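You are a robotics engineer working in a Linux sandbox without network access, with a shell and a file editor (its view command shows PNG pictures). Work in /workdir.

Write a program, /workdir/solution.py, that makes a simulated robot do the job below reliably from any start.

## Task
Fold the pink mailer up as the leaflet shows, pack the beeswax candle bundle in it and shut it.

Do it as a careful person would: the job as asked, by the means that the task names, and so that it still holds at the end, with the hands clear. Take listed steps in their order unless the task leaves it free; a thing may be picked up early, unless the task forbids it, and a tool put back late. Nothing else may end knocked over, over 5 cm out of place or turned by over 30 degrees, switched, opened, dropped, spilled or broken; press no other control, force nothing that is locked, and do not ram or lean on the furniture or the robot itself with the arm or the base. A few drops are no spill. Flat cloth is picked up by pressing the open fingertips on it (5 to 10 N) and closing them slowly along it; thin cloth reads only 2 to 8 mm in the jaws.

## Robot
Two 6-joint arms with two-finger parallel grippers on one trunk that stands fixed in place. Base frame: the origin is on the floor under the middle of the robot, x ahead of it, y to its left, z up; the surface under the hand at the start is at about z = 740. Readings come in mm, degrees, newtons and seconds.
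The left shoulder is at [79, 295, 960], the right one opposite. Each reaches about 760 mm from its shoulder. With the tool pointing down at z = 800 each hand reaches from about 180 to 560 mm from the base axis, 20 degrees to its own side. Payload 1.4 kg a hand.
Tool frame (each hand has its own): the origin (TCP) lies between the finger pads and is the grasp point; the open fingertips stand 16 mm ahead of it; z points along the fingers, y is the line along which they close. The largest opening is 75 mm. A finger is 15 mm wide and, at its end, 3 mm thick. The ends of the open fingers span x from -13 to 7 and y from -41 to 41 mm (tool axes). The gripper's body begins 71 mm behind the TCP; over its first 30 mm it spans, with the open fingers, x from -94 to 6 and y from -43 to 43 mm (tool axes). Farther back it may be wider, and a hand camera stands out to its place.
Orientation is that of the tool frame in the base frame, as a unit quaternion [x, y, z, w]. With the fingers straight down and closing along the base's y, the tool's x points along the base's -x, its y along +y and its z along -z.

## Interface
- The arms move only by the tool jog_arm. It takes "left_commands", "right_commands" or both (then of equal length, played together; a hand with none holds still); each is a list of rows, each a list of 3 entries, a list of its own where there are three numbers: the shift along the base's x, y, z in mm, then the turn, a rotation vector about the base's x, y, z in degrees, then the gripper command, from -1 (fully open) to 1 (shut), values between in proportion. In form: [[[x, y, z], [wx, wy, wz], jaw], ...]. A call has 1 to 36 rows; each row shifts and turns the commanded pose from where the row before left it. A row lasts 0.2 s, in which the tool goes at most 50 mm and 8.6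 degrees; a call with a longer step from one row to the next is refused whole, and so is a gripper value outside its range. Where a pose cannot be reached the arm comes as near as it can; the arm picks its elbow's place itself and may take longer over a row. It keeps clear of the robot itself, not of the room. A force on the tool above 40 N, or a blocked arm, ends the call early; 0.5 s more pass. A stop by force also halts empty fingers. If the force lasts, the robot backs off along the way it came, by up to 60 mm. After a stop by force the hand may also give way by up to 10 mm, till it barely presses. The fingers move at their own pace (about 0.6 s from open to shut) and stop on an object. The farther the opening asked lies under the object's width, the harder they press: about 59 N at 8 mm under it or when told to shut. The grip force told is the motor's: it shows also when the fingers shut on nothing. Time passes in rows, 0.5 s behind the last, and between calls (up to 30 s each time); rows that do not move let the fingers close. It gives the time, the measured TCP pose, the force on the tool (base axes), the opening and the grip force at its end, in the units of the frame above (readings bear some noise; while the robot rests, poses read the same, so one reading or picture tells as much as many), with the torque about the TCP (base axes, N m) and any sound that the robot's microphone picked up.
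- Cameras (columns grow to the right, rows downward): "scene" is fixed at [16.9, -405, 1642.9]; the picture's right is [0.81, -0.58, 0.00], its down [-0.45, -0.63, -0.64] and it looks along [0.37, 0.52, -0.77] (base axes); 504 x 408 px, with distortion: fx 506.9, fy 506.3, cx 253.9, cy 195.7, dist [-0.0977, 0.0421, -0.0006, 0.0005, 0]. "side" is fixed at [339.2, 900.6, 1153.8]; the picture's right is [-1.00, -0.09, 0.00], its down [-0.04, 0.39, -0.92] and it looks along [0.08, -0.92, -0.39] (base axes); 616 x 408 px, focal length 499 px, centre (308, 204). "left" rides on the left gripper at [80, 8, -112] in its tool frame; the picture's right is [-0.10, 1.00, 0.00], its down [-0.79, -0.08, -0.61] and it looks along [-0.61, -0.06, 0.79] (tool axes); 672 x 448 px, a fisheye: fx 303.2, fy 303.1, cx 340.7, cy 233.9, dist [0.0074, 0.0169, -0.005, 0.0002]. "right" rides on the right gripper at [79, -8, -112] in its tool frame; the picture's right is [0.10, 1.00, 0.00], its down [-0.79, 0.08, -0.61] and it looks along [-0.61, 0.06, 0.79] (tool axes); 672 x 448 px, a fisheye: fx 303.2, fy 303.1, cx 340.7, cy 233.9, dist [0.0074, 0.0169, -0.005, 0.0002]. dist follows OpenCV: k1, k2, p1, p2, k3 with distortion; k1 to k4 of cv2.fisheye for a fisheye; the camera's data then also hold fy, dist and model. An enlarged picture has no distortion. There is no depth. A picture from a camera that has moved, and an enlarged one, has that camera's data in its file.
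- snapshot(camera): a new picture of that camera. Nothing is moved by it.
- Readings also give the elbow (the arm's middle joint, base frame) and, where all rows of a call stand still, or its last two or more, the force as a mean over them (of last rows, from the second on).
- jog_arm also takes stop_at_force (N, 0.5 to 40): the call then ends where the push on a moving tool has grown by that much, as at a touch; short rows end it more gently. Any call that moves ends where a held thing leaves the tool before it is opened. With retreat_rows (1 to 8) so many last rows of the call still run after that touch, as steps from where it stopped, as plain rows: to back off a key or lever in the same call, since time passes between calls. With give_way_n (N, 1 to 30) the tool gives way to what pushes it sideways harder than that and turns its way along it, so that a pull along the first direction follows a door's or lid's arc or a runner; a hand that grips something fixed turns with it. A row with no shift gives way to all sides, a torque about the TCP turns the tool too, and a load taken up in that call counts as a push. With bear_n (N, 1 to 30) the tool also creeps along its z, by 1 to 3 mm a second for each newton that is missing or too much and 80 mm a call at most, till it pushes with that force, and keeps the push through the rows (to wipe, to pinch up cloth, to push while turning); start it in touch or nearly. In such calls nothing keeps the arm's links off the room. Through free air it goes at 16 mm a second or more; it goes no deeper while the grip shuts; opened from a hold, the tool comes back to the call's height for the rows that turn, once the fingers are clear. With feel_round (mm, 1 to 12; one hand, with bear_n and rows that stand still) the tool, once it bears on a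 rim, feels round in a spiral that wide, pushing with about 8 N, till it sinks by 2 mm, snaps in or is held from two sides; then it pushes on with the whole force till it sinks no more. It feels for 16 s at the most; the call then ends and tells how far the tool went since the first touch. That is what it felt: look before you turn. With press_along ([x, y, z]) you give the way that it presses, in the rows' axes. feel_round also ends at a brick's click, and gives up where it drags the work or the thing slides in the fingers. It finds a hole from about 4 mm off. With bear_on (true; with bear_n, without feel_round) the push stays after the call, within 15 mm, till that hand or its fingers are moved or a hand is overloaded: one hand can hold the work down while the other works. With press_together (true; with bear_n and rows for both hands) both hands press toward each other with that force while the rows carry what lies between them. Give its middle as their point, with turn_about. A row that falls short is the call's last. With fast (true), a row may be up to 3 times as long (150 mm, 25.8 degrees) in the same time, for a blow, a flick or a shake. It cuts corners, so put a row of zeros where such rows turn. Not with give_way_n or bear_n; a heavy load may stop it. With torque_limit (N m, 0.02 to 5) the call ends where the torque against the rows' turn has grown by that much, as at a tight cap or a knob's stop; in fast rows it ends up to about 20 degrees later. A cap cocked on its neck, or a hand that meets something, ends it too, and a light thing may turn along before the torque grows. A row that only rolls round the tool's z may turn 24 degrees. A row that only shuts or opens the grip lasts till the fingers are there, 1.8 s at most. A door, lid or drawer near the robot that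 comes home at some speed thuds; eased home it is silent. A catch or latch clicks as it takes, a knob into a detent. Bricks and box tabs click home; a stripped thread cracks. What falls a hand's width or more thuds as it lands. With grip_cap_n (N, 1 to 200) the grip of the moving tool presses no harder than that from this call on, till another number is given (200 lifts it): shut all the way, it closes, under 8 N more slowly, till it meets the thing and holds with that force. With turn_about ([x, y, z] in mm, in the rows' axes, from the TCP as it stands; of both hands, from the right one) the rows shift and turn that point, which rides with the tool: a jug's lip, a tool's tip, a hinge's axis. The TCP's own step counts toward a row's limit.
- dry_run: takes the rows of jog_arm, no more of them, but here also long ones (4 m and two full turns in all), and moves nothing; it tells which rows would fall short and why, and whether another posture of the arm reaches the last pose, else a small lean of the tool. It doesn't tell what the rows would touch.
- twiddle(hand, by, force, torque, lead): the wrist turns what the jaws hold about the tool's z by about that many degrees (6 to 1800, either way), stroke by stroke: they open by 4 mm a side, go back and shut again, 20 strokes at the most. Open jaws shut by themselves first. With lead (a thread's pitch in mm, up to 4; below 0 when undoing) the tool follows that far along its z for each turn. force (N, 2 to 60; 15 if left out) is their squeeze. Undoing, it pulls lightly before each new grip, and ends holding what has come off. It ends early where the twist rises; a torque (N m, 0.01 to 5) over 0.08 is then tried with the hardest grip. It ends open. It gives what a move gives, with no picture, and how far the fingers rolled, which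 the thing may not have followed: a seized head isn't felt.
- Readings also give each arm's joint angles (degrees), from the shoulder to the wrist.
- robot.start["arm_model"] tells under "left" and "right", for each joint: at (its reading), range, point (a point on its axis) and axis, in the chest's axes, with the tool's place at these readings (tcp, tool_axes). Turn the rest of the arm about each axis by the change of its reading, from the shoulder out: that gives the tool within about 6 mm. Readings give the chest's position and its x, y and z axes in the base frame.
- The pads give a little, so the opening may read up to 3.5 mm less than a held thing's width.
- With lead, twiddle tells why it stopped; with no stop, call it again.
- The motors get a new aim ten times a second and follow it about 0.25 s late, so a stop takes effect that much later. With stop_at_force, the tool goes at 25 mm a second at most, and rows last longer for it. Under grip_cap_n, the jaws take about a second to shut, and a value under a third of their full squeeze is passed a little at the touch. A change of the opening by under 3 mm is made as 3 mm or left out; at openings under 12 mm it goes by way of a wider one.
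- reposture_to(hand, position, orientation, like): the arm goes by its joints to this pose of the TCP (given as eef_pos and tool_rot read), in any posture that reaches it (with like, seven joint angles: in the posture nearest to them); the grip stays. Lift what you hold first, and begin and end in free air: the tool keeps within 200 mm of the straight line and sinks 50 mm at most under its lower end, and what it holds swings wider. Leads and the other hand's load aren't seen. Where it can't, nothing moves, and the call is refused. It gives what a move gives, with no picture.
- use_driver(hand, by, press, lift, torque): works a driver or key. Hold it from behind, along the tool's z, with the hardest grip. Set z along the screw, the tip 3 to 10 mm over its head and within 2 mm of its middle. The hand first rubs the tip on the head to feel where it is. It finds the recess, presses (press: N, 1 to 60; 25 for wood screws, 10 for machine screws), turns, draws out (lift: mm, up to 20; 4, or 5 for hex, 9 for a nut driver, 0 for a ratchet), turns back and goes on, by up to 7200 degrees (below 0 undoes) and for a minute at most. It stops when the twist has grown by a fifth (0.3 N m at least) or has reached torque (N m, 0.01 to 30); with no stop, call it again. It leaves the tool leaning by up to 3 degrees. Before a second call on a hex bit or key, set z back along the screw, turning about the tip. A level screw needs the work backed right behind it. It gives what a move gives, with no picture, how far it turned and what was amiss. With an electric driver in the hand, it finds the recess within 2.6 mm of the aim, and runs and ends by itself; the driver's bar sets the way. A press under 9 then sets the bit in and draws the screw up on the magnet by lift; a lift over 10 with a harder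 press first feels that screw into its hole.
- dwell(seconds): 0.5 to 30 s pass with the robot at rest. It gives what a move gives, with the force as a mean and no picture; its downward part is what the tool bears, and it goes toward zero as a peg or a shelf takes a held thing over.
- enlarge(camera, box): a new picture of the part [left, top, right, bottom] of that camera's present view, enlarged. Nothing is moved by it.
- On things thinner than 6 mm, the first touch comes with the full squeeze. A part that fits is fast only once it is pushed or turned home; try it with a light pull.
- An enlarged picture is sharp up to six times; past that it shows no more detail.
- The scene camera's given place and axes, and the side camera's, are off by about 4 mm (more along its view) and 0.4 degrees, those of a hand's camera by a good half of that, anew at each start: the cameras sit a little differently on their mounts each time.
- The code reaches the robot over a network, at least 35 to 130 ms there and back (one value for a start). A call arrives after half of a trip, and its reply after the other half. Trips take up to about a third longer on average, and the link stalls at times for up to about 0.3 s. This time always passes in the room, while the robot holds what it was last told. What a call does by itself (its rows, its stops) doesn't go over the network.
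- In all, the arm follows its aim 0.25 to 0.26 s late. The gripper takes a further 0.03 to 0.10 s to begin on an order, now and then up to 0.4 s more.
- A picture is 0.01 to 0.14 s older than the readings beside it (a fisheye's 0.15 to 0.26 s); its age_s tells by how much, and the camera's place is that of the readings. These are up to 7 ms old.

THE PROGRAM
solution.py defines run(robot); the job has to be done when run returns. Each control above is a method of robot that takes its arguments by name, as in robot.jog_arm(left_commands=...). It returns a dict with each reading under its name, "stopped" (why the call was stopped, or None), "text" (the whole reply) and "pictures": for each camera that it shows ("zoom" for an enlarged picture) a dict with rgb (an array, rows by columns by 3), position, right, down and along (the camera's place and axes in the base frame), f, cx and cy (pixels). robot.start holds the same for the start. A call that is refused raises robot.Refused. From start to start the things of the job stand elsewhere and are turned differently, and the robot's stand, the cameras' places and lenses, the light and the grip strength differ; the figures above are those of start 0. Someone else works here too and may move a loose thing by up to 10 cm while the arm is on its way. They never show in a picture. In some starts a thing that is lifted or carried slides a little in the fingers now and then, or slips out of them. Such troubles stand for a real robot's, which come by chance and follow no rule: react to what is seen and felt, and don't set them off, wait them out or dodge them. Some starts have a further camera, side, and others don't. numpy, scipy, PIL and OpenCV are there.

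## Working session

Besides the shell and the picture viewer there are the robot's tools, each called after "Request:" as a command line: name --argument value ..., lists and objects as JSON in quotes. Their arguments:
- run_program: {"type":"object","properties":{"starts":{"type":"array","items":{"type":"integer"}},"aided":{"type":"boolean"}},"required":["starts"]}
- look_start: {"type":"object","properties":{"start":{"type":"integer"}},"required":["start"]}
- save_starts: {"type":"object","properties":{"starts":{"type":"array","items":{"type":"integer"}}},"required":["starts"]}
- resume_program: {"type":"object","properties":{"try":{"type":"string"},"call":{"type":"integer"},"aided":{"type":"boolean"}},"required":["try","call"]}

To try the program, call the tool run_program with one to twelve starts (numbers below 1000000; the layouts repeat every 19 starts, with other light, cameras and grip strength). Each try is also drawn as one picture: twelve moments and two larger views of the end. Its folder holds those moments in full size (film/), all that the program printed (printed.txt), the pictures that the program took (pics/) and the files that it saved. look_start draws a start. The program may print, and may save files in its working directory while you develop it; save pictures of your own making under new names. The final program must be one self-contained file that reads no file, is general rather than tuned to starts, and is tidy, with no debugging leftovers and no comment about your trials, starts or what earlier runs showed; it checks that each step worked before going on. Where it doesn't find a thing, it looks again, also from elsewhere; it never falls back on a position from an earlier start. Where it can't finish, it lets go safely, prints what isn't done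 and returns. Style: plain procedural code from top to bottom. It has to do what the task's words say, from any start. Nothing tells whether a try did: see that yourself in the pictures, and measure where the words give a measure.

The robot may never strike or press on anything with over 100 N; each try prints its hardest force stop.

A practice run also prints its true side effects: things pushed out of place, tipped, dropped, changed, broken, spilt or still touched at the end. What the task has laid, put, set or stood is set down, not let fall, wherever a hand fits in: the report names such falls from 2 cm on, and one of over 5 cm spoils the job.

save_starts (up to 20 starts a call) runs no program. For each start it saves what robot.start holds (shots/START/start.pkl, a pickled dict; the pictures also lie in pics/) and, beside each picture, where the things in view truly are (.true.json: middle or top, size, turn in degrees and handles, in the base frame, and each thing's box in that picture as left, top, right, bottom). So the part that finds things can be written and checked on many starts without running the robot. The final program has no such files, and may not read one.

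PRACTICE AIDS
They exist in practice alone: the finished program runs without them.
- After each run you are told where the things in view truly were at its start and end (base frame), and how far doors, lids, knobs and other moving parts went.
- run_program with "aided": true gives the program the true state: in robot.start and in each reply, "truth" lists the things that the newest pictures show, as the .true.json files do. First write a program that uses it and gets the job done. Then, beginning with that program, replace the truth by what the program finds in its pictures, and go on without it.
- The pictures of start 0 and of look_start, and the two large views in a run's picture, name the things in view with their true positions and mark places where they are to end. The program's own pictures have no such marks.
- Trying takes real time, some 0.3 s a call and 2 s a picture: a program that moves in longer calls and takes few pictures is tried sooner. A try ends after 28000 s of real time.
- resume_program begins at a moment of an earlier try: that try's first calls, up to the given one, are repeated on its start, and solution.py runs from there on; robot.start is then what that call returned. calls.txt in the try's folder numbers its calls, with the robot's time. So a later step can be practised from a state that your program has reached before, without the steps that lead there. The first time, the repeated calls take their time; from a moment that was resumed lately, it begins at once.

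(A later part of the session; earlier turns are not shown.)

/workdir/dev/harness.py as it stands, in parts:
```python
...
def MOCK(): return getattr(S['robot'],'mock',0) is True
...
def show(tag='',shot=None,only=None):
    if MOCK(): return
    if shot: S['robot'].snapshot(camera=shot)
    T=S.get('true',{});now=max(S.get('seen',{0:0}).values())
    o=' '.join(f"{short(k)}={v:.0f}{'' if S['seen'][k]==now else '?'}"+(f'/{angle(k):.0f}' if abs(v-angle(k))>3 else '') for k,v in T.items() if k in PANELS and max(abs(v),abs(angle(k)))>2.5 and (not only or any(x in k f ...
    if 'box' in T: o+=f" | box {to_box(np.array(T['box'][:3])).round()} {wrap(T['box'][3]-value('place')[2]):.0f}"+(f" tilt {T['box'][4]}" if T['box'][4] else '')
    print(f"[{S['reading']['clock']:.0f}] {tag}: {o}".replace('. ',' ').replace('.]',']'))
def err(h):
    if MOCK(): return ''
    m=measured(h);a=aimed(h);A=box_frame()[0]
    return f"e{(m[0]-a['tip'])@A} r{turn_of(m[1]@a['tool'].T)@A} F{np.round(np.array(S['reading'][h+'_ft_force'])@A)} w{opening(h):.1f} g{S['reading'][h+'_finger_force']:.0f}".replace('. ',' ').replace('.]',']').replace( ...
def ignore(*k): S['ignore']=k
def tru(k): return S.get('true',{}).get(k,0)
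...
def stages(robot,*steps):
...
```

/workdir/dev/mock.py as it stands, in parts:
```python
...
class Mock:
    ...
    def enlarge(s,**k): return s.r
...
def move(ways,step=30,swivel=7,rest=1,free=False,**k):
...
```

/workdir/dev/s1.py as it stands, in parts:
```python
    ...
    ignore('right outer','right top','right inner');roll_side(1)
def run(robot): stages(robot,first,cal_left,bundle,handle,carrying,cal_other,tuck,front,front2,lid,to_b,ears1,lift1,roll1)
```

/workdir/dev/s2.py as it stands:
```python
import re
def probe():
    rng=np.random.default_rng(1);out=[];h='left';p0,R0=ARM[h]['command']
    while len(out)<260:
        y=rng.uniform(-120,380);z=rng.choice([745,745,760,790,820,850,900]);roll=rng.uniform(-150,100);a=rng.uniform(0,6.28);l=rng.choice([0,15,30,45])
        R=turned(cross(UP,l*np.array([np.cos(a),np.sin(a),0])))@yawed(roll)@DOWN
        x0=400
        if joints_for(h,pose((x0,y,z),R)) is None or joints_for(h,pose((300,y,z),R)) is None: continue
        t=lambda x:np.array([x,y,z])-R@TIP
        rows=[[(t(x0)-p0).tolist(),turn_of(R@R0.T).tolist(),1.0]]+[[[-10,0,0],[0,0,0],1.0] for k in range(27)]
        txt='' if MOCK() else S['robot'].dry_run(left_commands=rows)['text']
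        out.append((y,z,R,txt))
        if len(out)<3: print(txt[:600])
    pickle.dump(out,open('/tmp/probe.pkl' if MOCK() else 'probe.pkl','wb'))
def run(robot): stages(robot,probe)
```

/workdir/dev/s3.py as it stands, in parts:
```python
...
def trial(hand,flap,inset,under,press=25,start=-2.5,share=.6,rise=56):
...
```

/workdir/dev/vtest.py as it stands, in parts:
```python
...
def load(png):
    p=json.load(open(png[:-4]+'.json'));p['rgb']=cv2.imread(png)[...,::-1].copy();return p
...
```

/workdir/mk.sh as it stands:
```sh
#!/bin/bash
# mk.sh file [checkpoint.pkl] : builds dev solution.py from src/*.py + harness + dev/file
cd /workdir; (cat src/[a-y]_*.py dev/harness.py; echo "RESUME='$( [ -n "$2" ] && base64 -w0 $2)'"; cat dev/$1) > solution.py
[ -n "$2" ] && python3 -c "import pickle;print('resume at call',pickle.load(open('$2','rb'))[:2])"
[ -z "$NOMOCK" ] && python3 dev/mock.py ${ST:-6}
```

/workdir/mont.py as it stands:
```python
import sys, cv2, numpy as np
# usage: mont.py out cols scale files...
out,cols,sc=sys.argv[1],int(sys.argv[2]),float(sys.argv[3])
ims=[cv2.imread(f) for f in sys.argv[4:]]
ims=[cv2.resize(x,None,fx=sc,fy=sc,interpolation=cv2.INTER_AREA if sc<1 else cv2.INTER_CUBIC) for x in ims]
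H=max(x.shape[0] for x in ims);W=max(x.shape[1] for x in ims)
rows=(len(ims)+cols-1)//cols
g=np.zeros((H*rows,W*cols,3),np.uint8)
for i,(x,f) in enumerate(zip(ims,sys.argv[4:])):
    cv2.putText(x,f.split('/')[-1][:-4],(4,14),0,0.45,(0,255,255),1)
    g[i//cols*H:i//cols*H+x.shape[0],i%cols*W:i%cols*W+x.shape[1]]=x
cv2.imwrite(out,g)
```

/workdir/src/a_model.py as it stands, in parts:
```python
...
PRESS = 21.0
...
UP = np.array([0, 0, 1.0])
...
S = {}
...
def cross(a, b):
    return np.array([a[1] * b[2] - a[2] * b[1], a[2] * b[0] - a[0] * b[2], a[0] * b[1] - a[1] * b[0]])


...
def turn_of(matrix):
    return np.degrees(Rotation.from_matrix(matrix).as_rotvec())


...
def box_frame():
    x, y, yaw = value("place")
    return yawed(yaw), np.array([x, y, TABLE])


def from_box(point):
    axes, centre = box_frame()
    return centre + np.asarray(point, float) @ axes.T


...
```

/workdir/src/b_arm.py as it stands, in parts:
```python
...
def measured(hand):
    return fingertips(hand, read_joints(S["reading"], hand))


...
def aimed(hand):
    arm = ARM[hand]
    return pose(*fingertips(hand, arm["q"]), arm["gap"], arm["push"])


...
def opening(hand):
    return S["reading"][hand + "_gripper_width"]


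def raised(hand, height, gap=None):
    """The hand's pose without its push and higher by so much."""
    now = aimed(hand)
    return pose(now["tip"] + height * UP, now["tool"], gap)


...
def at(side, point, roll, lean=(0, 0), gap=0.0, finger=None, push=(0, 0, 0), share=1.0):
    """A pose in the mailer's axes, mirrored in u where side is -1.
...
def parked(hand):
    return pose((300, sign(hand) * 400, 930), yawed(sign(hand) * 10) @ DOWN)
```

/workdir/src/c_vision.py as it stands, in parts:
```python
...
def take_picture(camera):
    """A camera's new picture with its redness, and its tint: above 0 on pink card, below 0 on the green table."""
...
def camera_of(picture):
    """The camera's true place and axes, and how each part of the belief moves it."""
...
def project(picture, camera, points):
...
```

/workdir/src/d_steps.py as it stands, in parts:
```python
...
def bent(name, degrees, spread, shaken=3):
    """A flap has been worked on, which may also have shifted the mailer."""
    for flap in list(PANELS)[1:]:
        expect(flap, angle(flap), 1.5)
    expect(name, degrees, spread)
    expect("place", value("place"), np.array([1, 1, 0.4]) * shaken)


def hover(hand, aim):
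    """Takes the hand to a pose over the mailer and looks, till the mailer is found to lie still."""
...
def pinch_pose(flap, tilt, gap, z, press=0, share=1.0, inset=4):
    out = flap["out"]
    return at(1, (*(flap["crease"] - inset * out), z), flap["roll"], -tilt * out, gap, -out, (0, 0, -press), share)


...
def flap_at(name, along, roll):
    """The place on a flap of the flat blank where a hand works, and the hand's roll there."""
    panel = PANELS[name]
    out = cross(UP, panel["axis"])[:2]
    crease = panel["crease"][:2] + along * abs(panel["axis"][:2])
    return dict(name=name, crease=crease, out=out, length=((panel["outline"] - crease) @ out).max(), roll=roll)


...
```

```bash
cd /workdir; grep -h "^-2.0\|pinched" runs/05[1-4]_start6/printed.txt | cut -c1-150 | tail -22; python3 - <<'E'
import pickle,numpy as np
np.set_printoptions(precision=1,suppress=True,linewidth=200)
for f in('runs/051_start6/ck_tuck.pkl','runs/052_start6/ck_front.pkl','runs/058_start6/ck_tuck.pkl'):
    c=pickle.load(open(f,'rb'));B=c[3];print(f,*[B['mean'][B['slot'][k]] for k in('left','left joints','left shift')],c[2]['left']['drag'],c[2]['left']['sag'])
import glob
B=pickle.load(open(sorted(glob.glob('runs/058_start6/see_*'))[-1],'rb'))[1];print(*[B['mean'][B['slot'][k]] for k in('left','left joints','left shift')])
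E
grep -n "" runs/058_start6/calls.txt | sed -n '93,110p' | cut -c1-120
```

```text
[88] pinched: rw=36 | box [3 1 2] 1
[143] pinched: rw=50 tu=19 | box [ 1 -1  2] -0
[164] pinched: fr=0/4 rw=50? tu=19? | box [ 1 -2  2] -0
[183] pinched: fr=0/5 rw=50? tu=19? | box [ 2 -1  2] -0
[202] pinched: fr=0/3 rw=50? tu=19? | box [ 2 -2  2] -1
[222] pinched: fr=0/4 rw=50? tu=19? | box [ 2 -1  2] -1
[242] pinched: fr=0/5 rw=50? tu=19? | box [ 1 -2  2] -1
-2.0:w9.3,g13 -2.0:w4.3,g1 -0.5:w2.1,g12 14:w1.6,g9,a16 26:w0.9,g4,a29 38:w-0.0,g0,a42 50:w-1.2,g0,a17 
[168] pinched: fr=17 rw=50? tu=19? | box [2 0 2] -0
-2.0:w8.0,g6 -0.5:w4.6,g5 1.0:w1.5,g4 14:w1.0,g2,a33 26:w0.8,g0,a44 38:w0.5,g0,a55 50:w0.0,g0,a68 
[190] pinched: fr=31 rw=50? tu=19? | box [2 0 2] -1
-2.0:w8.5,g11 -2.0:w5.6,g12 -2.0:w2.5,g12 14:w1.5,g6,a38 26:w0.3,g0,a52 38:w0.1,g0,a62 
[234] pinched: fr=80 lfe=-10?/-0 rfe=-10?/-0 rw=49 tu=28 | box [ 5 -0  2] -0
-2.0:w9.4,g13 -2.0:w5.5,g13 -2.0:w2.7,g13 14:w1.5,g6,a39 26:w0.5,g0,a52 38:w0.0,g0,a62 
[241] pinched: fr=88 lfe=-13?/-6 rfe=-13? rw=49 tu=28 | box [ 6 -1  2] 0
runs/051_start6/ck_tuck.pkl [-0.  -0.4  4.   0.2  0.2  0.1] [-0.3 -0.2  0.6 -0.5  1.3 -2.1] [ 2.2 -2.6 -0.9] [-0.  -0.   0.1  0.3 -0.  -0.1] [-0.  -0.   0.2 -0.2 -0.  -0.1]
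runs/052_start6/ck_front.pkl [-0.  -0.4  3.7  0.2  0.2  0.1] [-0.2 -0.1  0.9 -0.2  1.3 -1.9] [ 2.4 -2.5 -0.9] [-0.  -0.   0.2  0.4 -0.1 -0.1] [-0.  -0.   0.  -0.1  0.2 -0.1]
runs/058_start6/ck_tuck.pkl [ 0.  -0.4  4.1  0.2  0.2  0.1] [-0.2  0.   0.1 -0.2  1.3 -2.4] [ 0.3 -0.9 -1. ] [-0.1 -0.  -0.   0.3 -0.1 -0.1] [ 0.1 -0.  -0.  -0.1 -0.   0.1]
[ 0.  -0.3  3.7  0.2  0.2  0.1] [-0.1 -0.1  0.8 -0.2  1.6 -1.8] [ 0.6 -0.4 -1.4]
93:93 161.9 s jog_arm
94:94 166.3 s jog_arm
95:95 166.4 s snapshot
96:96 167.7 s jog_arm
97:97 169.2 s jog_arm
98:98 171.0 s jog_arm
99:99 172.6 s jog_arm
100:100 173.6 s jog_arm
101:101 174.7 s jog_arm
102:102 175.7 s jog_arm
103:103 177.3 s jog_arm
104:104 178.7 s jog_arm
105:105 180.1 s jog_arm
106:106 181.7 s jog_arm
107:107 183.7 s jog_arm
108:108 185.5 s jog_arm
109:109 185.6 s snapshot
110:110 187.8 s jog_arm
```

```bash
cd /workdir; cp dev/s1.py /tmp/s1_keep.py; python3 - <<'E'
s=open('dev/s1.py').read()
s=s[:s.index('def run(robot)')]
s+='''def zoom(h,name):
    if MOCK(): return
    im=S['robot'].enlarge(camera=h,box=[235,150,445,250])['pictures']['zoom']['rgb'];cv2.imwrite(f'ph_{name}.png',(255*(im[...,::-1]/255.)**.6).astype('u1'))
def probe():
    hand='left';flap=flap_at('front',25,0);ignore('front');move({'left':[parked('left')]})
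    wide=flap['length']+20;span=flap['length'];tilt=-2
    hover(hand, lambda: pinch_pose(flap, 0, wide, 70, inset=13))
    move({hand: [pinch_pose(flap, tilt, wide, 25, inset=13)]})
    move({hand: [pinch_pose(flap, tilt, wide, 7, inset=13)]}, step=7, free=True);print(err(hand))
    move({hand: [pinch_pose(flap, tilt, wide, 3, inset=13), pinch_pose(flap, tilt, wide, 1, 10, 0.5, 13)]}, step=3);print(err(hand));zoom(hand,'0')
    move({hand: [pinch_pose(flap, tilt, span + 13, 1, 10, 0.5, 13), pinch_pose(flap, tilt, span + 13, 1, PRESS, 0.7, 13)]});print(err(hand));zoom(hand,'1')
    for k,inset in enumerate((10.5, 7.3, 4.1)):
        move({hand: [dict(pinch_pose(flap, tilt, span + inset, 1, PRESS, 0.7, inset), gap=span + inset - 3.5)]});print(err(hand));zoom(hand,str(k+2));show('step')
    move({hand: [dict(pinch_pose(flap, 14, span + 3, 1, PRESS), gap=span + 0.5)]}, swivel=3.1, rest=0);print(err(hand));zoom(hand,'5');show('step')
def run(robot): stages(robot,tuck,probe)
'''
open('dev/s2.py','w').write(s)
E
./mk.sh s2.py runs/058_start6/ck_tuck.pkl
```

```text
resume at call (92, 'tuck')
mock ok 177
```

Request:
resume_program --try "058_start6" --call 92 --aided true

```text
start 6: the program ran to its end; ended at 174 s after 10 calls; force stops 1, the hardest at 40 N; side effects: mailer is still touched; picture: runs/059_start6/film.png
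truly, at the start (base frame, mm): pink mailer middle [323.0, 268.0, 741.0], turned -90.0 degrees; beeswax candle bundle middle [485.0, -208.0, 757.0], turned -54.0 degrees; pink mailer inside top [327.0, 268.0, 743.0], turned -90.0 degrees; pink mailer front wall middle [244.0, 267.0, 741.0], turned to 0.0 degrees (shut 90.0, open 0.0); pink mailer left front ear middle [244.0, 383.0, 741.0], turned to -0.0 degrees (shut 90.0, open 0.0); pink mailer left outer wall middle [322.0, 389.0, 741.0], turned to -0.0 degrees (shut 90.0, open 0.0); pink mailer back wall middle [403.0, 268.0, 741.0], turned to -0.0 degrees (shut 90.0, open 0.0); pink mailer right front ear middle [246.0, 151.0, 741.0], turned to -0.0 degrees (shut 90.0, open 0.0); pink mailer left wall top middle [322.0, 418.0, 741.0], turned to 0.0 degrees (shut 90.0, open 0.0); pink mailer right outer wall middle [324.0, 146.0, 741.0], turned to -0.0 degrees (shut 90.0, open 0.0); pink mailer left back ear middle [400.0, 384.0, 741.0], turned to 0.0 degrees (shut 90.0, open 0.0); pink mailer left inner wall middle [322.0, 446.0, 741.0], turned to 0.0 degrees (shut 90.0, open 0.0); pink mailer right wall top middle [324.0, 117.0, 741.0], turned to 0.0 degrees (shut 90.0, open 0.0); pink mailer right back ear middle [402.0, 152.0, 741.0], turned to 0.0 degrees (shut 90.0, open 0.0); pink mailer right inner wall middle [324.0, 89.0, 741.0], turned to 0.0 degrees (shut 90.0, open 0.0); pink mailer lid middle [481.0, 269.0, 741.0], turned to -0.0 degrees (shut 90.0, open 0.0)
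truly, at the end (base frame, mm): pink mailer middle [294.0, 60.0, 741.0], turned 0.0 degrees; beeswax candle bundle middle [398.0, -467.0, 757.0], turned 63.0 degrees; pink mailer inside top [294.0, 64.0, 743.0], turned 0.0 degrees; pink mailer front wall middle [294.0, -19.0, 742.0], turned to 0.4 degrees (shut 90.0, open 0.0); pink mailer right front ear middle [410.0, -18.0, 742.0], turned to 0.2 degrees (shut 90.0, open 0.0); pink mailer right outer wall middle [416.0, 60.0, 742.0], turned to 0.2 degrees (shut 90.0, open 0.0); pink mailer left front ear middle [178.0, -18.0, 742.0], turned to 1.3 degrees (shut 90.0, open 0.0); pink mailer right wall top middle [445.0, 60.0, 742.0], turned to -0.0 degrees (shut 90.0, open 0.0); pink mailer back wall middle [294.0, 140.0, 742.0], turned to 0.1 degrees (shut 90.0, open 0.0); pink mailer left outer wall middle [173.0, 60.0, 742.0], turned to 0.1 degrees (shut 90.0, open 0.0); pink mailer right inner wall middle [473.0, 60.0, 742.0], turned to -0.0 degrees (shut 90.0, open 0.0); pink mailer right back ear middle [410.0, 138.0, 742.0], turned to 0.4 degrees (shut 90.0, open 0.0); pink mailer left wall top middle [144.0, 60.0, 742.0], turned to 0.2 degrees (shut 90.0, open 0.0); pink mailer left back ear middle [178.0, 138.0, 742.0], turned to 1.1 degrees (shut 90.0, open 0.0); pink mailer left inner wall middle [116.0, 60.0, 742.0], turned to 0.1 degrees (shut 90.0, open 0.0); pink mailer lid middle [294.0, 218.0, 742.0], turned to -0.1 degrees (shut 90.0, open 0.0)
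truly, parts that move: pink mailer front wall turns from 90 (shut) to 0 (open) degrees: 0 at the start, 0 to 0.4 on the way, 0.4 at the end; pink mailer left front ear turns from 90 (shut) to 0 (open) degrees: -0 at the start, -0 to 1.3 on the way, 1.3 at the end; pink mailer left outer wall turns from 90 (shut) to 0 (open) degrees: -0 at the start, -0 to 0.4 on the way, 0.1 at the end; pink mailer back wall turns from 90 (shut) to 0 (open) degrees: -0 at the start, -0.1 to 0.4 on the way, 0.1 at the end; pink mailer right front ear turns from 90 (shut) to 0 (open) degrees: -0 at the start, -0 to 0.2 on the way, 0.2 at the end; pink mailer left wall top turns from 90 (shut) to 0 (open) degrees: 0 at the start, 0 to 0.2 on the way, 0.2 at the end; pink mailer right outer wall turns from 90 (shut) to 0 (open) degrees: -0 at the start, -0 to 0.2 on the way, 0.2 at the end; pink mailer left back ear turns from 90 (shut) to 0 (open) degrees: 0 at the start, 0 to 1.2 on the way, 1.1 at the end
e[1.2 0 0.7] r[-0.5 -0.3 0.4] F[-1 1 2] w71.0 g0
e[-0.9 1.8 0.1] r[0.1 0.1 0.3] F[ 1 1 15] w70.8 g0
e[ 1.1 -0.4 -0 ] r[-0.5 -0.6 0.6] F[ 1 -4 17] w64.8 g0
  !! 173.8 ['stopped in row 2 (left hand): the force on the tool passed its limit at 40 N (the readings are from after the stop); the commanded pose is now the measured one']
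TROUBLE a move was stopped: stopped in row 2 (left hand): the force on the tool passed its limit at 40 N (the readings are from after the stop); the commanded pose is now the measured one
[174] end: rw=14? tu=18? | box [ 4 -3  1] -0
```

```bash
cd /workdir; python3 mont.py /tmp/m.png 1 1 runs/059_start6/ph_0.png runs/059_start6/ph_1.png
```

```text
(no output)
```

View /tmp/m.png

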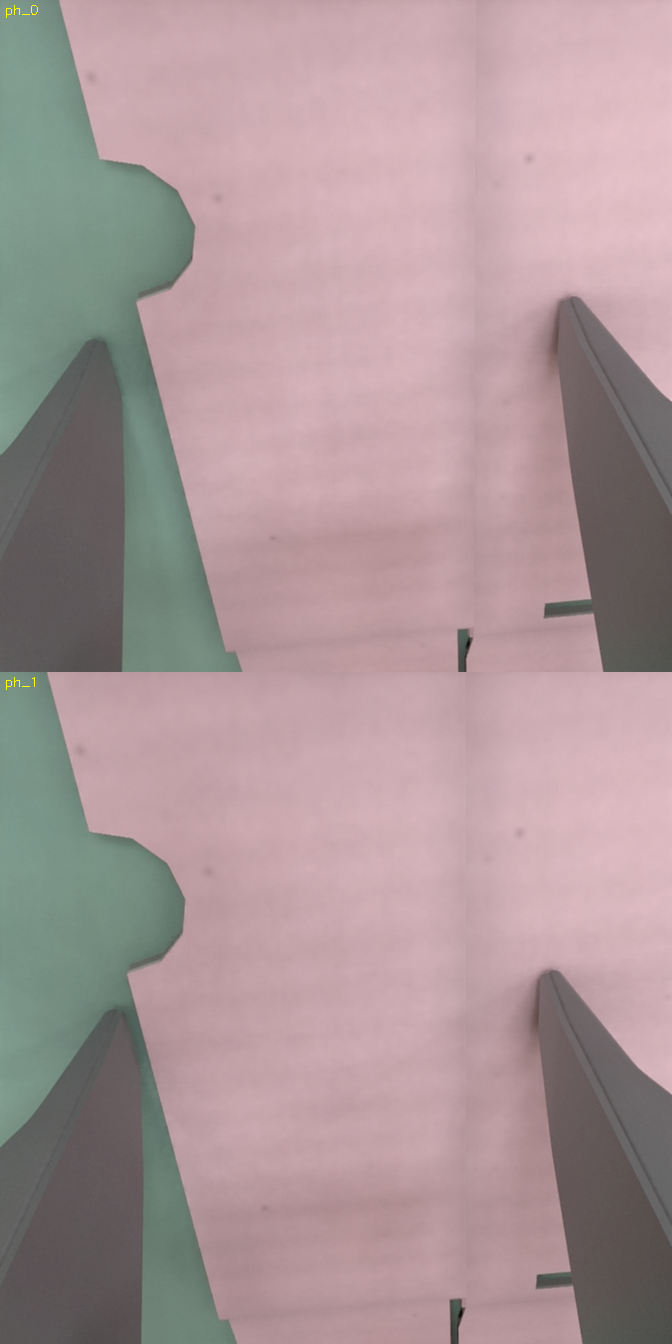

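```bash
cd /workdir; python3 - <<'E'
s=open('dev/s1.py').read()
s=s[:s.index('def run(robot)')]
s+='''def trial(hand,flap,e,P,steps,first):
    wide=flap['length']+22;span=flap['length'];tilt=-2.2+e;o=''
    hover(hand, lambda: pinch_pose(flap, 0, wide, 60, inset=first))
    try:
        move({hand: [pinch_pose(flap, tilt, wide, 25, inset=first),pinch_pose(flap, tilt, wide, 7, inset=first)]}, step=9, free=True)
        move({hand: [pinch_pose(flap, tilt, wide, 3, inset=first), pinch_pose(flap, tilt, wide, 1, 10, 0.1, first)]}, step=3)
        lev=turn_of(measured(hand)[1]@aimed(hand)['tool'].T)@box_frame()[0]@cross(UP,(*-flap['out'],0));o+=f'lev{lev:.1f} '
        move({hand: [pinch_pose(flap, tilt, span + first, 1, 10, 0.1, first), pinch_pose(flap, tilt, span + first, 1, P, steps[0][1], first)]})
        for inset,share in steps:
            move({hand: [dict(pinch_pose(flap, tilt, span + inset, 1, P, share, inset), gap=span + inset - 3.5)]})
            o+=f"w{opening(hand)-span:.1f},g{S['reading'][hand+'_finger_force']:.0f} "
        move({hand: [dict(pinch_pose(flap, 12+e, span + 3, 1, P), gap=span + 0.5)]}, swivel=3.1, rest=0)
        o+=f"| w{opening(hand)-span:.1f},g{S['reading'][hand+'_finger_force']:.0f},a{tru(flap['name']):.0f}"
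        move({hand: [pinch_pose(flap, 10, wide - 5, 1, 8), pinch_pose(flap, 5, wide, 1, 3),pinch_pose(flap, 5, wide, 4)]})
    except Trouble: o+=' STOP';move({hand:[raised(hand,10,wide)]})
    move({hand:[pinch_pose(flap, 0, wide, 30)]});bent(flap['name'],2,3)
    print(flap['name'],P,len(steps),e,o)
def probe():
    flap=flap_at('front',25,0);ignore('front');move({'left':[parked('left')]})
    for P in(15,20):
        for e in(3,1.5,0,-1.5,-3):
            trial('left',flap,e,P,((13,.15),(9.9,.45),(6.8,.75),(3.7,1)),15.5)
def run(robot): stages(robot,tuck,probe)
'''
open('dev/s2.py','w').write(s)
E
./mk.sh s2.py runs/058_start6/ck_tuck.pkl
```

```text
resume at call (92, 'tuck')
mock ok 322
```

Request:
resume_program --try "058_start6" --call 92 --aided true

```text
start 6: the program ran to its end; ended at 329 s after 121 calls; force stops 0; side effects: none; picture: runs/060_start6/film.png
truly, at the start (base frame, mm): pink mailer middle [323.0, 268.0, 741.0], turned -90.0 degrees; beeswax candle bundle middle [485.0, -208.0, 757.0], turned -54.0 degrees; pink mailer inside top [327.0, 268.0, 743.0], turned -90.0 degrees; pink mailer front wall middle [244.0, 267.0, 741.0], turned to 0.0 degrees (shut 90.0, open 0.0); pink mailer left front ear middle [244.0, 383.0, 741.0], turned to -0.0 degrees (shut 90.0, open 0.0); pink mailer left outer wall middle [322.0, 389.0, 741.0], turned to -0.0 degrees (shut 90.0, open 0.0); pink mailer back wall middle [403.0, 268.0, 741.0], turned to -0.0 degrees (shut 90.0, open 0.0); pink mailer right front ear middle [246.0, 151.0, 741.0], turned to -0.0 degrees (shut 90.0, open 0.0); pink mailer left wall top middle [322.0, 418.0, 741.0], turned to 0.0 degrees (shut 90.0, open 0.0); pink mailer right outer wall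 middle [324.0, 146.0, 741.0], turned to -0.0 degrees (shut 90.0, open 0.0); pink mailer left back ear middle [400.0, 384.0, 741.0], turned to 0.0 degrees (shut 90.0, open 0.0); pink mailer left inner wall middle [322.0, 446.0, 741.0], turned to 0.0 degrees (shut 90.0, open 0.0); pink mailer right wall top middle [324.0, 117.0, 741.0], turned to 0.0 degrees (shut 90.0, open 0.0); pink mailer right back ear middle [402.0, 152.0, 741.0], turned to 0.0 degrees (shut 90.0, open 0.0); pink mailer right inner wall middle [324.0, 89.0, 741.0], turned to 0.0 degrees (shut 90.0, open 0.0); pink mailer lid middle [481.0, 269.0, 741.0], turned to -0.0 degrees (shut 90.0, open 0.0)
truly, at the end (base frame, mm): pink mailer middle [301.0, 77.0, 742.0], turned 3.0 degrees; beeswax candle bundle middle [398.0, -467.0, 757.0], turned 63.0 degrees; pink mailer inside top [301.0, 81.0, 743.0], turned 3.0 degrees; pink mailer front wall middle [304.0, -2.0, 742.0], turned to 0.1 degrees (shut 90.0, open 0.0); pink mailer right front ear middle [420.0, 4.0, 742.0], turned to 0.9 degrees (shut 90.0, open 0.0); pink mailer right outer wall middle [422.0, 83.0, 742.0], turned to 0.6 degrees (shut 90.0, open 0.0); pink mailer left front ear middle [189.0, -6.0, 742.0], turned to 1.2 degrees (shut 90.0, open 0.0); pink mailer right wall top middle [451.0, 84.0, 742.0], turned to -0.0 degrees (shut 90.0, open 0.0); pink mailer left outer wall middle [179.0, 72.0, 742.0], turned to 0.0 degrees (shut 90.0, open 0.0); pink mailer back wall middle [297.0, 157.0, 742.0], turned to -0.1 degrees (shut 90.0, open 0.0); pink mailer right inner wall middle [479.0, 85.0, 742.0], turned to -0.0 degrees (shut 90.0, open 0.0); pink mailer right back ear middle [413.0, 161.0, 742.0], turned to 0.4 degrees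 (shut 90.0, open 0.0); pink mailer left wall top middle [151.0, 70.0, 742.0], turned to 0.1 degrees (shut 90.0, open 0.0); pink mailer left back ear middle [181.0, 150.0, 742.0], turned to 0.9 degrees (shut 90.0, open 0.0); pink mailer left inner wall middle [122.0, 69.0, 742.0], turned to 0.0 degrees (shut 90.0, open 0.0); pink mailer lid middle [294.0, 235.0, 742.0], turned to -0.0 degrees (shut 90.0, open 0.0)
truly, parts that move: pink mailer front wall turns from 90 (shut) to 0 (open) degrees: 0 at the start, -0.3 to 13.7 on the way, 0.1 at the end; pink mailer left front ear turns from 90 (shut) to 0 (open) degrees: -0 at the start, -0 to 1.4 on the way, 1.2 at the end; pink mailer left outer wall turns from 90 (shut) to 0 (open) degrees: -0 at the start, -0 to 0.2 on the way, 0 at the end; pink mailer back wall turns from 90 (shut) to 0 (open) degrees: -0 at the start, -0.1 to 0.1 on the way, -0.1 at the end; pink mailer right front ear turns from 90 (shut) to 0 (open) degrees: -0 at the start, -0 to 0.9 on the way, 0.9 at the end; pink mailer left wall top turns from 90 (shut) to 0 (open) degrees: 0 at the start, 0 to 0.2 on the way, 0.1 at the end; pink mailer right outer wall turns from 90 (shut) to 0 (open) degrees: -0 at the start, -0 to 0.7 on the way, 0.6 at the end; pink mailer left back ear turns from 90 (shut) to 0 (open) degrees: 0 at the start, 0 to 1.2 on the way, 0.9 at the end
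front 15 4 3 lev0.3 w9.8,g3 w7.2,g2 w2.8,g0 w-0.0,g0 | w-0.5,g0,a0
front 15 4 1.5 lev-0.2 w11.0,g7 w6.7,g3 w4.5,g4 w1.2,g4 | w0.2,g0,a0
front 15 4 0 lev0.1 w11.5,g10 w6.7,g0 w3.8,g0 w0.7,g6 | w-0.5,g0,a0
front 15 4 -1.5 lev-0.0 w10.0,g1 w6.0,g0 w3.1,g1 w-0.0,g0 | w-0.3,g0,a1
front 15 4 -3 lev-0.1 w9.1,g0 w6.0,g0 w2.6,g0 w-0.8,g0 | w-0.5,g0,a0
front 20 4 3 lev-0.6 w10.3,g3 w6.0,g0 w3.1,g0 w0.2,g0 | w-0.3,g0,a0
front 20 4 1.5 lev0.0 w11.7,g15 w7.6,g7 w5.0,g7 w0.9,g4 | w-0.3,g0,a0
front 20 4 0 lev-0.0 w11.0,g12 w6.7,g4 w4.3,g2 w1.4,g7 | w0.9,g5,a14
front 20 4 -1.5 lev-0.1 w9.3,g1 w6.2,g0 w3.3,g0 w0.7,g3 | w-0.0,g0,a0
front 20 4 -3 lev0.2 w9.1,g0 w5.7,g0 w2.4,g0 w-1.0,g0 | w-1.0,g0,a0
[328] end: rw=14? tu=18? | box [ 2 -1  2] 0
== probe call 213
```

```bash
cd /workdir; python3 - <<'E'
s=open('dev/s1.py').read()
s=s[:s.index('def run(robot)')]
s+='''Z=[]
def zoom(point,label):
    if MOCK(): return
    c=S['rp'];x,y=project(c,camera_of(c),from_box(point))
    im=S['robot'].enlarge(camera='right',box=[int(x-50),int(y-50),int(x+50),int(y+50)])['pictures']['zoom']['rgb'];H,W=im.shape[:2]
    im=(255*(im[int(H*.33):int(H*.63),int(W*.15):int(W*.85),::-1]/255.)**.6).astype('u1').copy();cv2.putText(im,label,(3,14),0,.5,(0,255,255),1);Z.append(im)
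def trial(hand,flap,e,P,steps,first):
    wide=flap['length']+20;span=flap['length'];tilt=-2+e;o='';pt=(25,-92,3)
    hover(hand, lambda: pinch_pose(flap, 0, wide, 60, inset=first))
    try:
        move({hand: [pinch_pose(flap, tilt, wide, 25, inset=first),pinch_pose(flap, tilt, wide, 7, inset=first)]}, step=9, free=True)
        move({hand: [pinch_pose(flap, tilt, wide, 3, inset=first), pinch_pose(flap, tilt, wide, 1, 10, 0.5, first)]}, step=3);zoom(pt,f'{e} down')
        move({hand: [pinch_pose(flap, tilt, span + first, 1, 10, 0.5, first), pinch_pose(flap, tilt, span + first, 1, P, steps[0][1], first)]});zoom(pt,'pressed')
        for inset,share in steps:
            move({hand: [dict(pinch_pose(flap, tilt, span + inset, 1, P, share, inset), gap=span + inset - 3.5)]})
            t=f"w{opening(hand)-span:.1f},g{S['reading'][hand+'_finger_force']:.0f} ";o+=t;zoom(pt,t)
        move({hand: [dict(pinch_pose(flap, 6, span + 3, 1, P), gap=span + 0.5)]}, swivel=3.1, rest=0)
        t=f"| w{opening(hand)-span:.1f},g{S['reading'][hand+'_finger_force']:.0f},a{tru(flap['name']):.0f}";o+=t;zoom(pt,t)
        move({hand: [pinch_pose(flap, 6, wide - 5, 1, 8), pinch_pose(flap, 5, wide, 1, 3),pinch_pose(flap, 5, wide, 4)]})
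    except Trouble: o+=' STOP';move({hand:[raised(hand,10,wide)]})
    move({hand:[pinch_pose(flap, 0, wide, 30)]});bent(flap['name'],2,3)
    print(flap['name'],P,len(steps),e,o)
    if Z:
        while len(Z)%6: Z.append(Z[0]*0)
        cv2.imwrite('ph_all.png',np.hstack([np.vstack(Z[k:k+6]) for k in range(0,len(Z),6)]))
def probe():
    flap=flap_at('front',25,0);ignore('front');move({'left':[parked('left')]})
    move({'right':[at(1,(120,-185,60),140,(34,-29),75),at(1,(120,-185,12),140,(34,-29),75)]},rest=2);S['rp']=take_picture('right')
    for e in(0,-1,1):
        trial('left',flap,e,19,((10.5,.7),(7.3,.7),(4.1,.7)),13)
def run(robot): stages(robot,tuck,probe)
'''
open('dev/s2.py','w').write(s)
E
./mk.sh s2.py runs/058_start6/ck_tuck.pkl
```

```text
resume at call (92, 'tuck')
probe: r joint 3 J6[ 103 -228  80]UNREACH probe right [ 107.2 -217.1   75. ] [  11.   47.   78.   81.   52. -121.]
```

```bash
cd /workdir; sed -i "s/at(1,(120,-185,60),140,(34,-29),75),at(1,(120,-185,12),140,(34,-29),75)/at(1,(100,-205,60),100,(0,-20),75),at(1,(100,-205,12),127,(27,-36),75)/" dev/s2.py; ./mk.sh s2.py runs/058_start6/ck_tuck.pkl
```

```text
resume at call (92, 'tuck')
probe: r joint 6 J6[ 100 -205  26]UNREACH probe right [ 100.  -205.    18.9] [  12.   47.   92.   61.   50. -119.]
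```

```bash
cd /workdir; sed -i "s/at(1,(100,-205,60),100,(0,-20),75),at(1,(100,-205,12),127,(27,-36),75)/at(1,(90,-205,70),100,(0,-20),75),at(1,(90,-205,20),112,(20,-42),75)/" dev/s2.py; ./mk.sh s2.py runs/058_start6/ck_tuck.pkl
```

```text
resume at call (92, 'tuck')
mock ok 213
probe: r joint 7 J6[ 90 -205  20]; hands 26 [316 -14 740][ 381 -142 760]
```

```bash
cd /workdir; sed -i "s/(90,-205,/(100,-225,/g" dev/s2.py; ./mk.sh s2.py runs/058_start6/ck_tuck.pkl
```

```text
resume at call (92, 'tuck')
mock ok 213
probe: r joint 3 J6[ 100 -225  20]; hands 41 [316 -14 740][ 391 -162 760]
```

Request:
resume_program --try "058_start6" --call 92 --aided true

```text
start 6: the program ran to its end; ended at 217 s after 54 calls; force stops 0; side effects: none; picture: runs/061_start6/film.png
truly, at the start (base frame, mm): pink mailer middle [323.0, 268.0, 741.0], turned -90.0 degrees; beeswax candle bundle middle [485.0, -208.0, 757.0], turned -54.0 degrees; pink mailer inside top [327.0, 268.0, 743.0], turned -90.0 degrees; pink mailer front wall middle [244.0, 267.0, 741.0], turned to 0.0 degrees (shut 90.0, open 0.0); pink mailer left front ear middle [244.0, 383.0, 741.0], turned to -0.0 degrees (shut 90.0, open 0.0); pink mailer left outer wall middle [322.0, 389.0, 741.0], turned to -0.0 degrees (shut 90.0, open 0.0); pink mailer back wall middle [403.0, 268.0, 741.0], turned to -0.0 degrees (shut 90.0, open 0.0); pink mailer right front ear middle [246.0, 151.0, 741.0], turned to -0.0 degrees (shut 90.0, open 0.0); pink mailer left wall top middle [322.0, 418.0, 741.0], turned to 0.0 degrees (shut 90.0, open 0.0); pink mailer right outer wall middle [324.0, 146.0, 741.0], turned to -0.0 degrees (shut 90.0, open 0.0); pink mailer left back ear middle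 [400.0, 384.0, 741.0], turned to 0.0 degrees (shut 90.0, open 0.0); pink mailer left inner wall middle [322.0, 446.0, 741.0], turned to 0.0 degrees (shut 90.0, open 0.0); pink mailer right wall top middle [324.0, 117.0, 741.0], turned to 0.0 degrees (shut 90.0, open 0.0); pink mailer right back ear middle [402.0, 152.0, 741.0], turned to 0.0 degrees (shut 90.0, open 0.0); pink mailer right inner wall middle [324.0, 89.0, 741.0], turned to 0.0 degrees (shut 90.0, open 0.0); pink mailer lid middle [481.0, 269.0, 741.0], turned to -0.0 degrees (shut 90.0, open 0.0)
truly, at the end (base frame, mm): pink mailer middle [296.0, 66.0, 742.0], turned 1.0 degrees; beeswax candle bundle middle [398.0, -467.0, 757.0], turned 63.0 degrees; pink mailer inside top [296.0, 70.0, 743.0], turned 1.0 degrees; pink mailer front wall middle [297.0, -14.0, 742.0], turned to 0.2 degrees (shut 90.0, open 0.0); pink mailer right front ear middle [413.0, -11.0, 742.0], turned to 0.4 degrees (shut 90.0, open 0.0); pink mailer right outer wall middle [417.0, 67.0, 742.0], turned to 0.2 degrees (shut 90.0, open 0.0); pink mailer left front ear middle [181.0, -14.0, 742.0], turned to 1.2 degrees (shut 90.0, open 0.0); pink mailer right wall top middle [446.0, 68.0, 742.0], turned to -0.0 degrees (shut 90.0, open 0.0); pink mailer back wall middle [295.0, 145.0, 742.0], turned to 0.0 degrees (shut 90.0, open 0.0); pink mailer left outer wall middle [174.0, 64.0, 741.0], turned to -0.0 degrees (shut 90.0, open 0.0); pink mailer right inner wall middle [475.0, 68.0, 742.0], turned to -0.0 degrees (shut 90.0, open 0.0); pink mailer right back ear middle [411.0, 145.0, 742.0], turned to 0.4 degrees (shut 90.0, open 0.0); pink mailer left wall top middle [146.0, 63.0, 741.0], turned to 0.1 degrees (shut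 90.0, open 0.0); pink mailer left back ear middle [179.0, 142.0, 742.0], turned to 1.1 degrees (shut 90.0, open 0.0); pink mailer left inner wall middle [117.0, 63.0, 742.0], turned to 0.1 degrees (shut 90.0, open 0.0); pink mailer lid middle [294.0, 223.0, 742.0], turned to -0.1 degrees (shut 90.0, open 0.0)
truly, parts that move: pink mailer front wall turns from 90 (shut) to 0 (open) degrees: 0 at the start, 0 to 7.9 on the way, 0.2 at the end; pink mailer left front ear turns from 90 (shut) to 0 (open) degrees: -0 at the start, -0 to 1.2 on the way, 1.2 at the end; pink mailer left outer wall turns from 90 (shut) to 0 (open) degrees: -0 at the start, -0.1 to -0 on the way, -0 at the end; pink mailer back wall turns from 90 (shut) to 0 (open) degrees: -0 at the start, -0 to 0.1 on the way, 0 at the end; pink mailer right front ear turns from 90 (shut) to 0 (open) degrees: -0 at the start, -0 to 0.4 on the way, 0.4 at the end; pink mailer left wall top turns from 90 (shut) to 0 (open) degrees: 0 at the start, 0 to 0.2 on the way, 0.1 at the end; pink mailer right outer wall turns from 90 (shut) to 0 (open) degrees: -0 at the start, -0 to 0.3 on the way, 0.2 at the end; pink mailer left back ear turns from 90 (shut) to 0 (open) degrees: 0 at the start, 0 to 1.2 on the way, 1.1 at the end
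front 19 3 0 w9.3,g10 w5.0,g5 w2.4,g9 | w2.1,g7,a8
front 19 3 -1 w6.9,g2 w3.8,g0 w1.4,g2 | w0.7,g0,a0
front 19 3 1 w7.9,g3 w4.5,g4 w1.9,g9 | w1.6,g7,a7
[217] end: rw=14? tu=18? | box [3 0 2] 0
== probe call 146
```

View /workdir/runs/061_start6/ph_all.png

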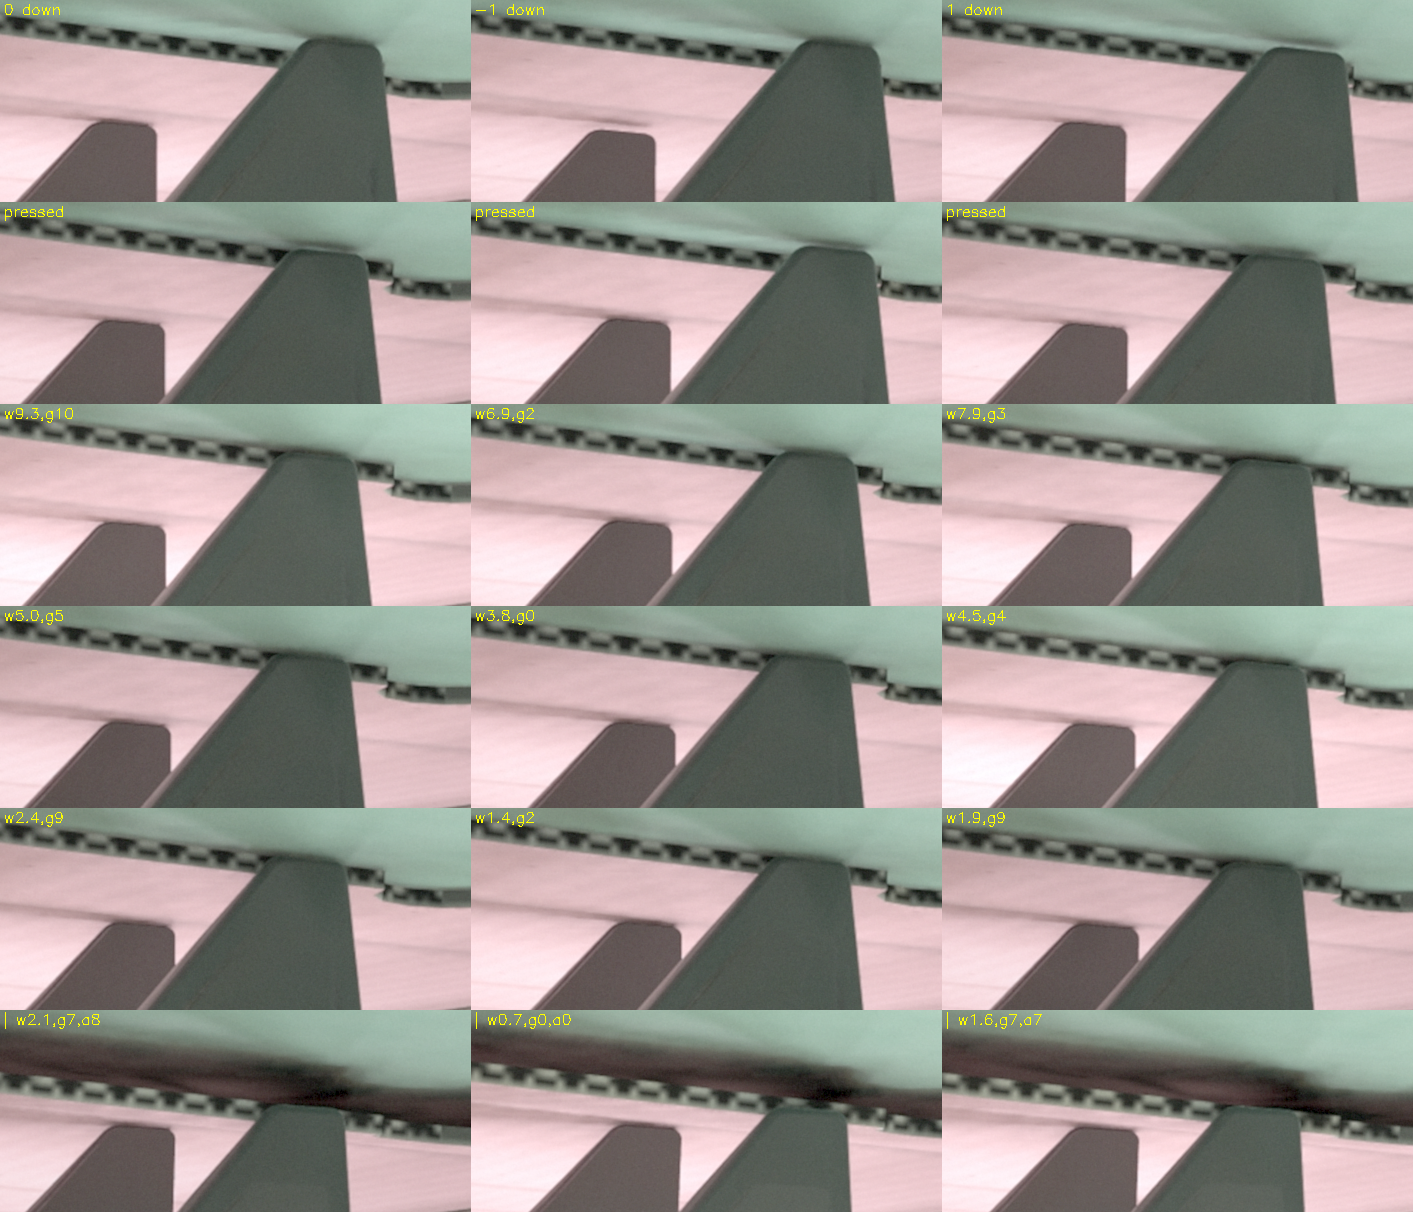

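```bash
cd /workdir; python3 - <<'E'
s=open('dev/s1.py').read()
s=s[:s.index('def run(robot)')]
s+='''def trial(hand,flap,e,P,cap,first=13):
    wide=flap['length']+20;span=flap['length'];tilt=-2+e;o=''
    hover(hand, lambda: pinch_pose(flap, 0, wide, 60, inset=first))
    def rep(): return f"w{opening(hand)-span:.1f},g{S['reading'][hand+'_finger_force']:.0f},a{tru(flap['name']):.0f} "
    try:
        move({hand: [pinch_pose(flap, tilt, wide, 25, inset=first),pinch_pose(flap, tilt, wide, 7, inset=first)]}, step=9, free=True)
        move({hand: [pinch_pose(flap, tilt, wide, 3, inset=first), pinch_pose(flap, tilt, wide, 1, 10, 0.5, first)]}, step=3)
        move({hand: [pinch_pose(flap, tilt, span + first, 1, 10, 0.5, first), pinch_pose(flap, tilt, span + first, 1, P, .8, first)]})
        move({hand: [dict(pinch_pose(flap, tilt, span + first, 1, P, .8, first), gap=0)]},rest=3,grip_cap_n=cap);o+=rep()
        for t in(6,13):
            move({hand: [dict(pinch_pose(flap, t+e, span + first-1, 1, P,1,first-1), gap=0)]}, swivel=3.1, rest=1);o+=rep()
        move({hand: [pinch_pose(flap, 10, wide, 1, 8), pinch_pose(flap, 5, wide, 1, 3),pinch_pose(flap, 5, wide, 4)]},grip_cap_n=200)
    except Trouble: o+=' STOP';move({hand:[raised(hand,10,wide)]},grip_cap_n=200)
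    move({hand:[pinch_pose(flap, 0, wide, 30)]});bent(flap['name'],2,3)
    print(flap['name'],P,cap,e,o)
def probe():
    flap=flap_at('front',25,0);ignore('front');move({'left':[parked('left')]})
    for cap in(6,8,10):
      for e in(0,-1.5,1.5):
        trial('left',flap,e,20,cap)
def run(robot): stages(robot,tuck,probe)
'''
open('dev/s2.py','w').write(s)
E
./mk.sh s2.py runs/058_start6/ck_tuck.pkl
```

```text
resume at call (92, 'tuck')
mock ok 295
```

Request:
resume_program --try "058_start6" --call 92 --aided true

```text
start 6: the program ran to its end; ended at 348 s after 91 calls; force stops 0; side effects: none; picture: runs/062_start6/film.png
truly, at the start (base frame, mm): pink mailer middle [323.0, 268.0, 741.0], turned -90.0 degrees; beeswax candle bundle middle [485.0, -208.0, 757.0], turned -54.0 degrees; pink mailer inside top [327.0, 268.0, 743.0], turned -90.0 degrees; pink mailer front wall middle [244.0, 267.0, 741.0], turned to 0.0 degrees (shut 90.0, open 0.0); pink mailer left front ear middle [244.0, 383.0, 741.0], turned to -0.0 degrees (shut 90.0, open 0.0); pink mailer left outer wall middle [322.0, 389.0, 741.0], turned to -0.0 degrees (shut 90.0, open 0.0); pink mailer back wall middle [403.0, 268.0, 741.0], turned to -0.0 degrees (shut 90.0, open 0.0); pink mailer right front ear middle [246.0, 151.0, 741.0], turned to -0.0 degrees (shut 90.0, open 0.0); pink mailer left wall top middle [322.0, 418.0, 741.0], turned to 0.0 degrees (shut 90.0, open 0.0); pink mailer right outer wall middle [324.0, 146.0, 741.0], turned to -0.0 degrees (shut 90.0, open 0.0); pink mailer left back ear middle [400.0, 384.0, 741.0], turned to 0.0 degrees (shut 90.0, open 0.0); pink mailer left inner wall middle [322.0, 446.0, 741.0], turned to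 0.0 degrees (shut 90.0, open 0.0); pink mailer right wall top middle [324.0, 117.0, 741.0], turned to 0.0 degrees (shut 90.0, open 0.0); pink mailer right back ear middle [402.0, 152.0, 741.0], turned to 0.0 degrees (shut 90.0, open 0.0); pink mailer right inner wall middle [324.0, 89.0, 741.0], turned to 0.0 degrees (shut 90.0, open 0.0); pink mailer lid middle [481.0, 269.0, 741.0], turned to -0.0 degrees (shut 90.0, open 0.0)
truly, at the end (base frame, mm): pink mailer middle [299.0, 45.0, 742.0], turned -1.0 degrees; beeswax candle bundle middle [398.0, -467.0, 757.0], turned 63.0 degrees; pink mailer inside top [299.0, 49.0, 743.0], turned -1.0 degrees; pink mailer front wall middle [297.0, -34.0, 743.0], turned to 3.4 degrees (shut 90.0, open 0.0); pink mailer right front ear middle [413.0, -36.0, 743.0], turned to 0.3 degrees (shut 90.0, open 0.0); pink mailer right outer wall middle [420.0, 42.0, 742.0], turned to 0.4 degrees (shut 90.0, open 0.0); pink mailer left front ear middle [182.0, -31.0, 743.0], turned to 1.2 degrees (shut 90.0, open 0.0); pink mailer right wall top middle [449.0, 42.0, 742.0], turned to -0.0 degrees (shut 90.0, open 0.0); pink mailer back wall middle [301.0, 124.0, 742.0], turned to 0.0 degrees (shut 90.0, open 0.0); pink mailer left outer wall middle [178.0, 47.0, 741.0], turned to -0.0 degrees (shut 90.0, open 0.0); pink mailer right inner wall middle [478.0, 41.0, 742.0], turned to -0.0 degrees (shut 90.0, open 0.0); pink mailer right back ear middle [416.0, 121.0, 742.0], turned to 0.4 degrees (shut 90.0, open 0.0); pink mailer left wall top middle [149.0, 48.0, 741.0], turned to 0.1 degrees (shut 90.0, open 0.0); pink mailer left back ear middle [185.0, 125.0, 742.0], turned to 1.0 degrees (shut 90.0, open 0.0); pink mailer left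 inner wall middle [120.0, 48.0, 742.0], turned to 0.0 degrees (shut 90.0, open 0.0); pink mailer lid middle [302.0, 202.0, 742.0], turned to -0.1 degrees (shut 90.0, open 0.0)
truly, parts that move: pink mailer front wall turns from 90 (shut) to 0 (open) degrees: 0 at the start, 0 to 20 on the way, 3.4 at the end; pink mailer left front ear turns from 90 (shut) to 0 (open) degrees: -0 at the start, -0 to 1.4 on the way, 1.2 at the end; pink mailer left outer wall turns from 90 (shut) to 0 (open) degrees: -0 at the start, -0.1 to 0.2 on the way, -0 at the end; pink mailer back wall turns from 90 (shut) to 0 (open) degrees: -0 at the start, -0 to 0.1 on the way, 0 at the end; pink mailer right front ear turns from 90 (shut) to 0 (open) degrees: -0 at the start, -0 to 0.3 on the way, 0.3 at the end; pink mailer left wall top turns from 90 (shut) to 0 (open) degrees: 0 at the start, 0 to 0.2 on the way, 0.1 at the end; pink mailer right outer wall turns from 90 (shut) to 0 (open) degrees: -0 at the start, -0 to 0.4 on the way, 0.4 at the end; pink mailer left back ear turns from 90 (shut) to 0 (open) degrees: 0 at the start, 0 to 1.2 on the way, 1 at the end
front 20 6 0 w7.4,g7,a0 w7.2,g5,a8 w-16.8,g0,a0 
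front 20 6 -1.5 w3.1,g5,a1 w2.8,g5,a8 w-14.9,g0,a0 
front 20 6 1.5 w13.6,g4,a1 w10.3,g6,a9 w-7.5,g0,a0 
front 20 8 0 w10.3,g5,a1 w-10.1,g0,a0 w-32.0,g0,a0 
front 20 8 -1.5 w7.2,g9,a0 w6.9,g8,a8 w6.7,g5,a16 
front 20 8 1.5 w12.2,g10,a0 w-11.8,g0,a1 w-33.4,g0,a1 
front 20 10 0 w9.6,g8,a2 w6.4,g8,a11 w-11.6,g0,a2 
front 20 10 -1.5 w5.7,g12,a2 w5.2,g10,a10 w5.0,g8,a17 
front 20 10 1.5 w10.0,g6,a4 w6.2,g14,a12 w5.7,g12,a20 
[348] end: fr=3 rw=14? tu=18? | box [ 2 -3  2] -0
== probe call 183
```

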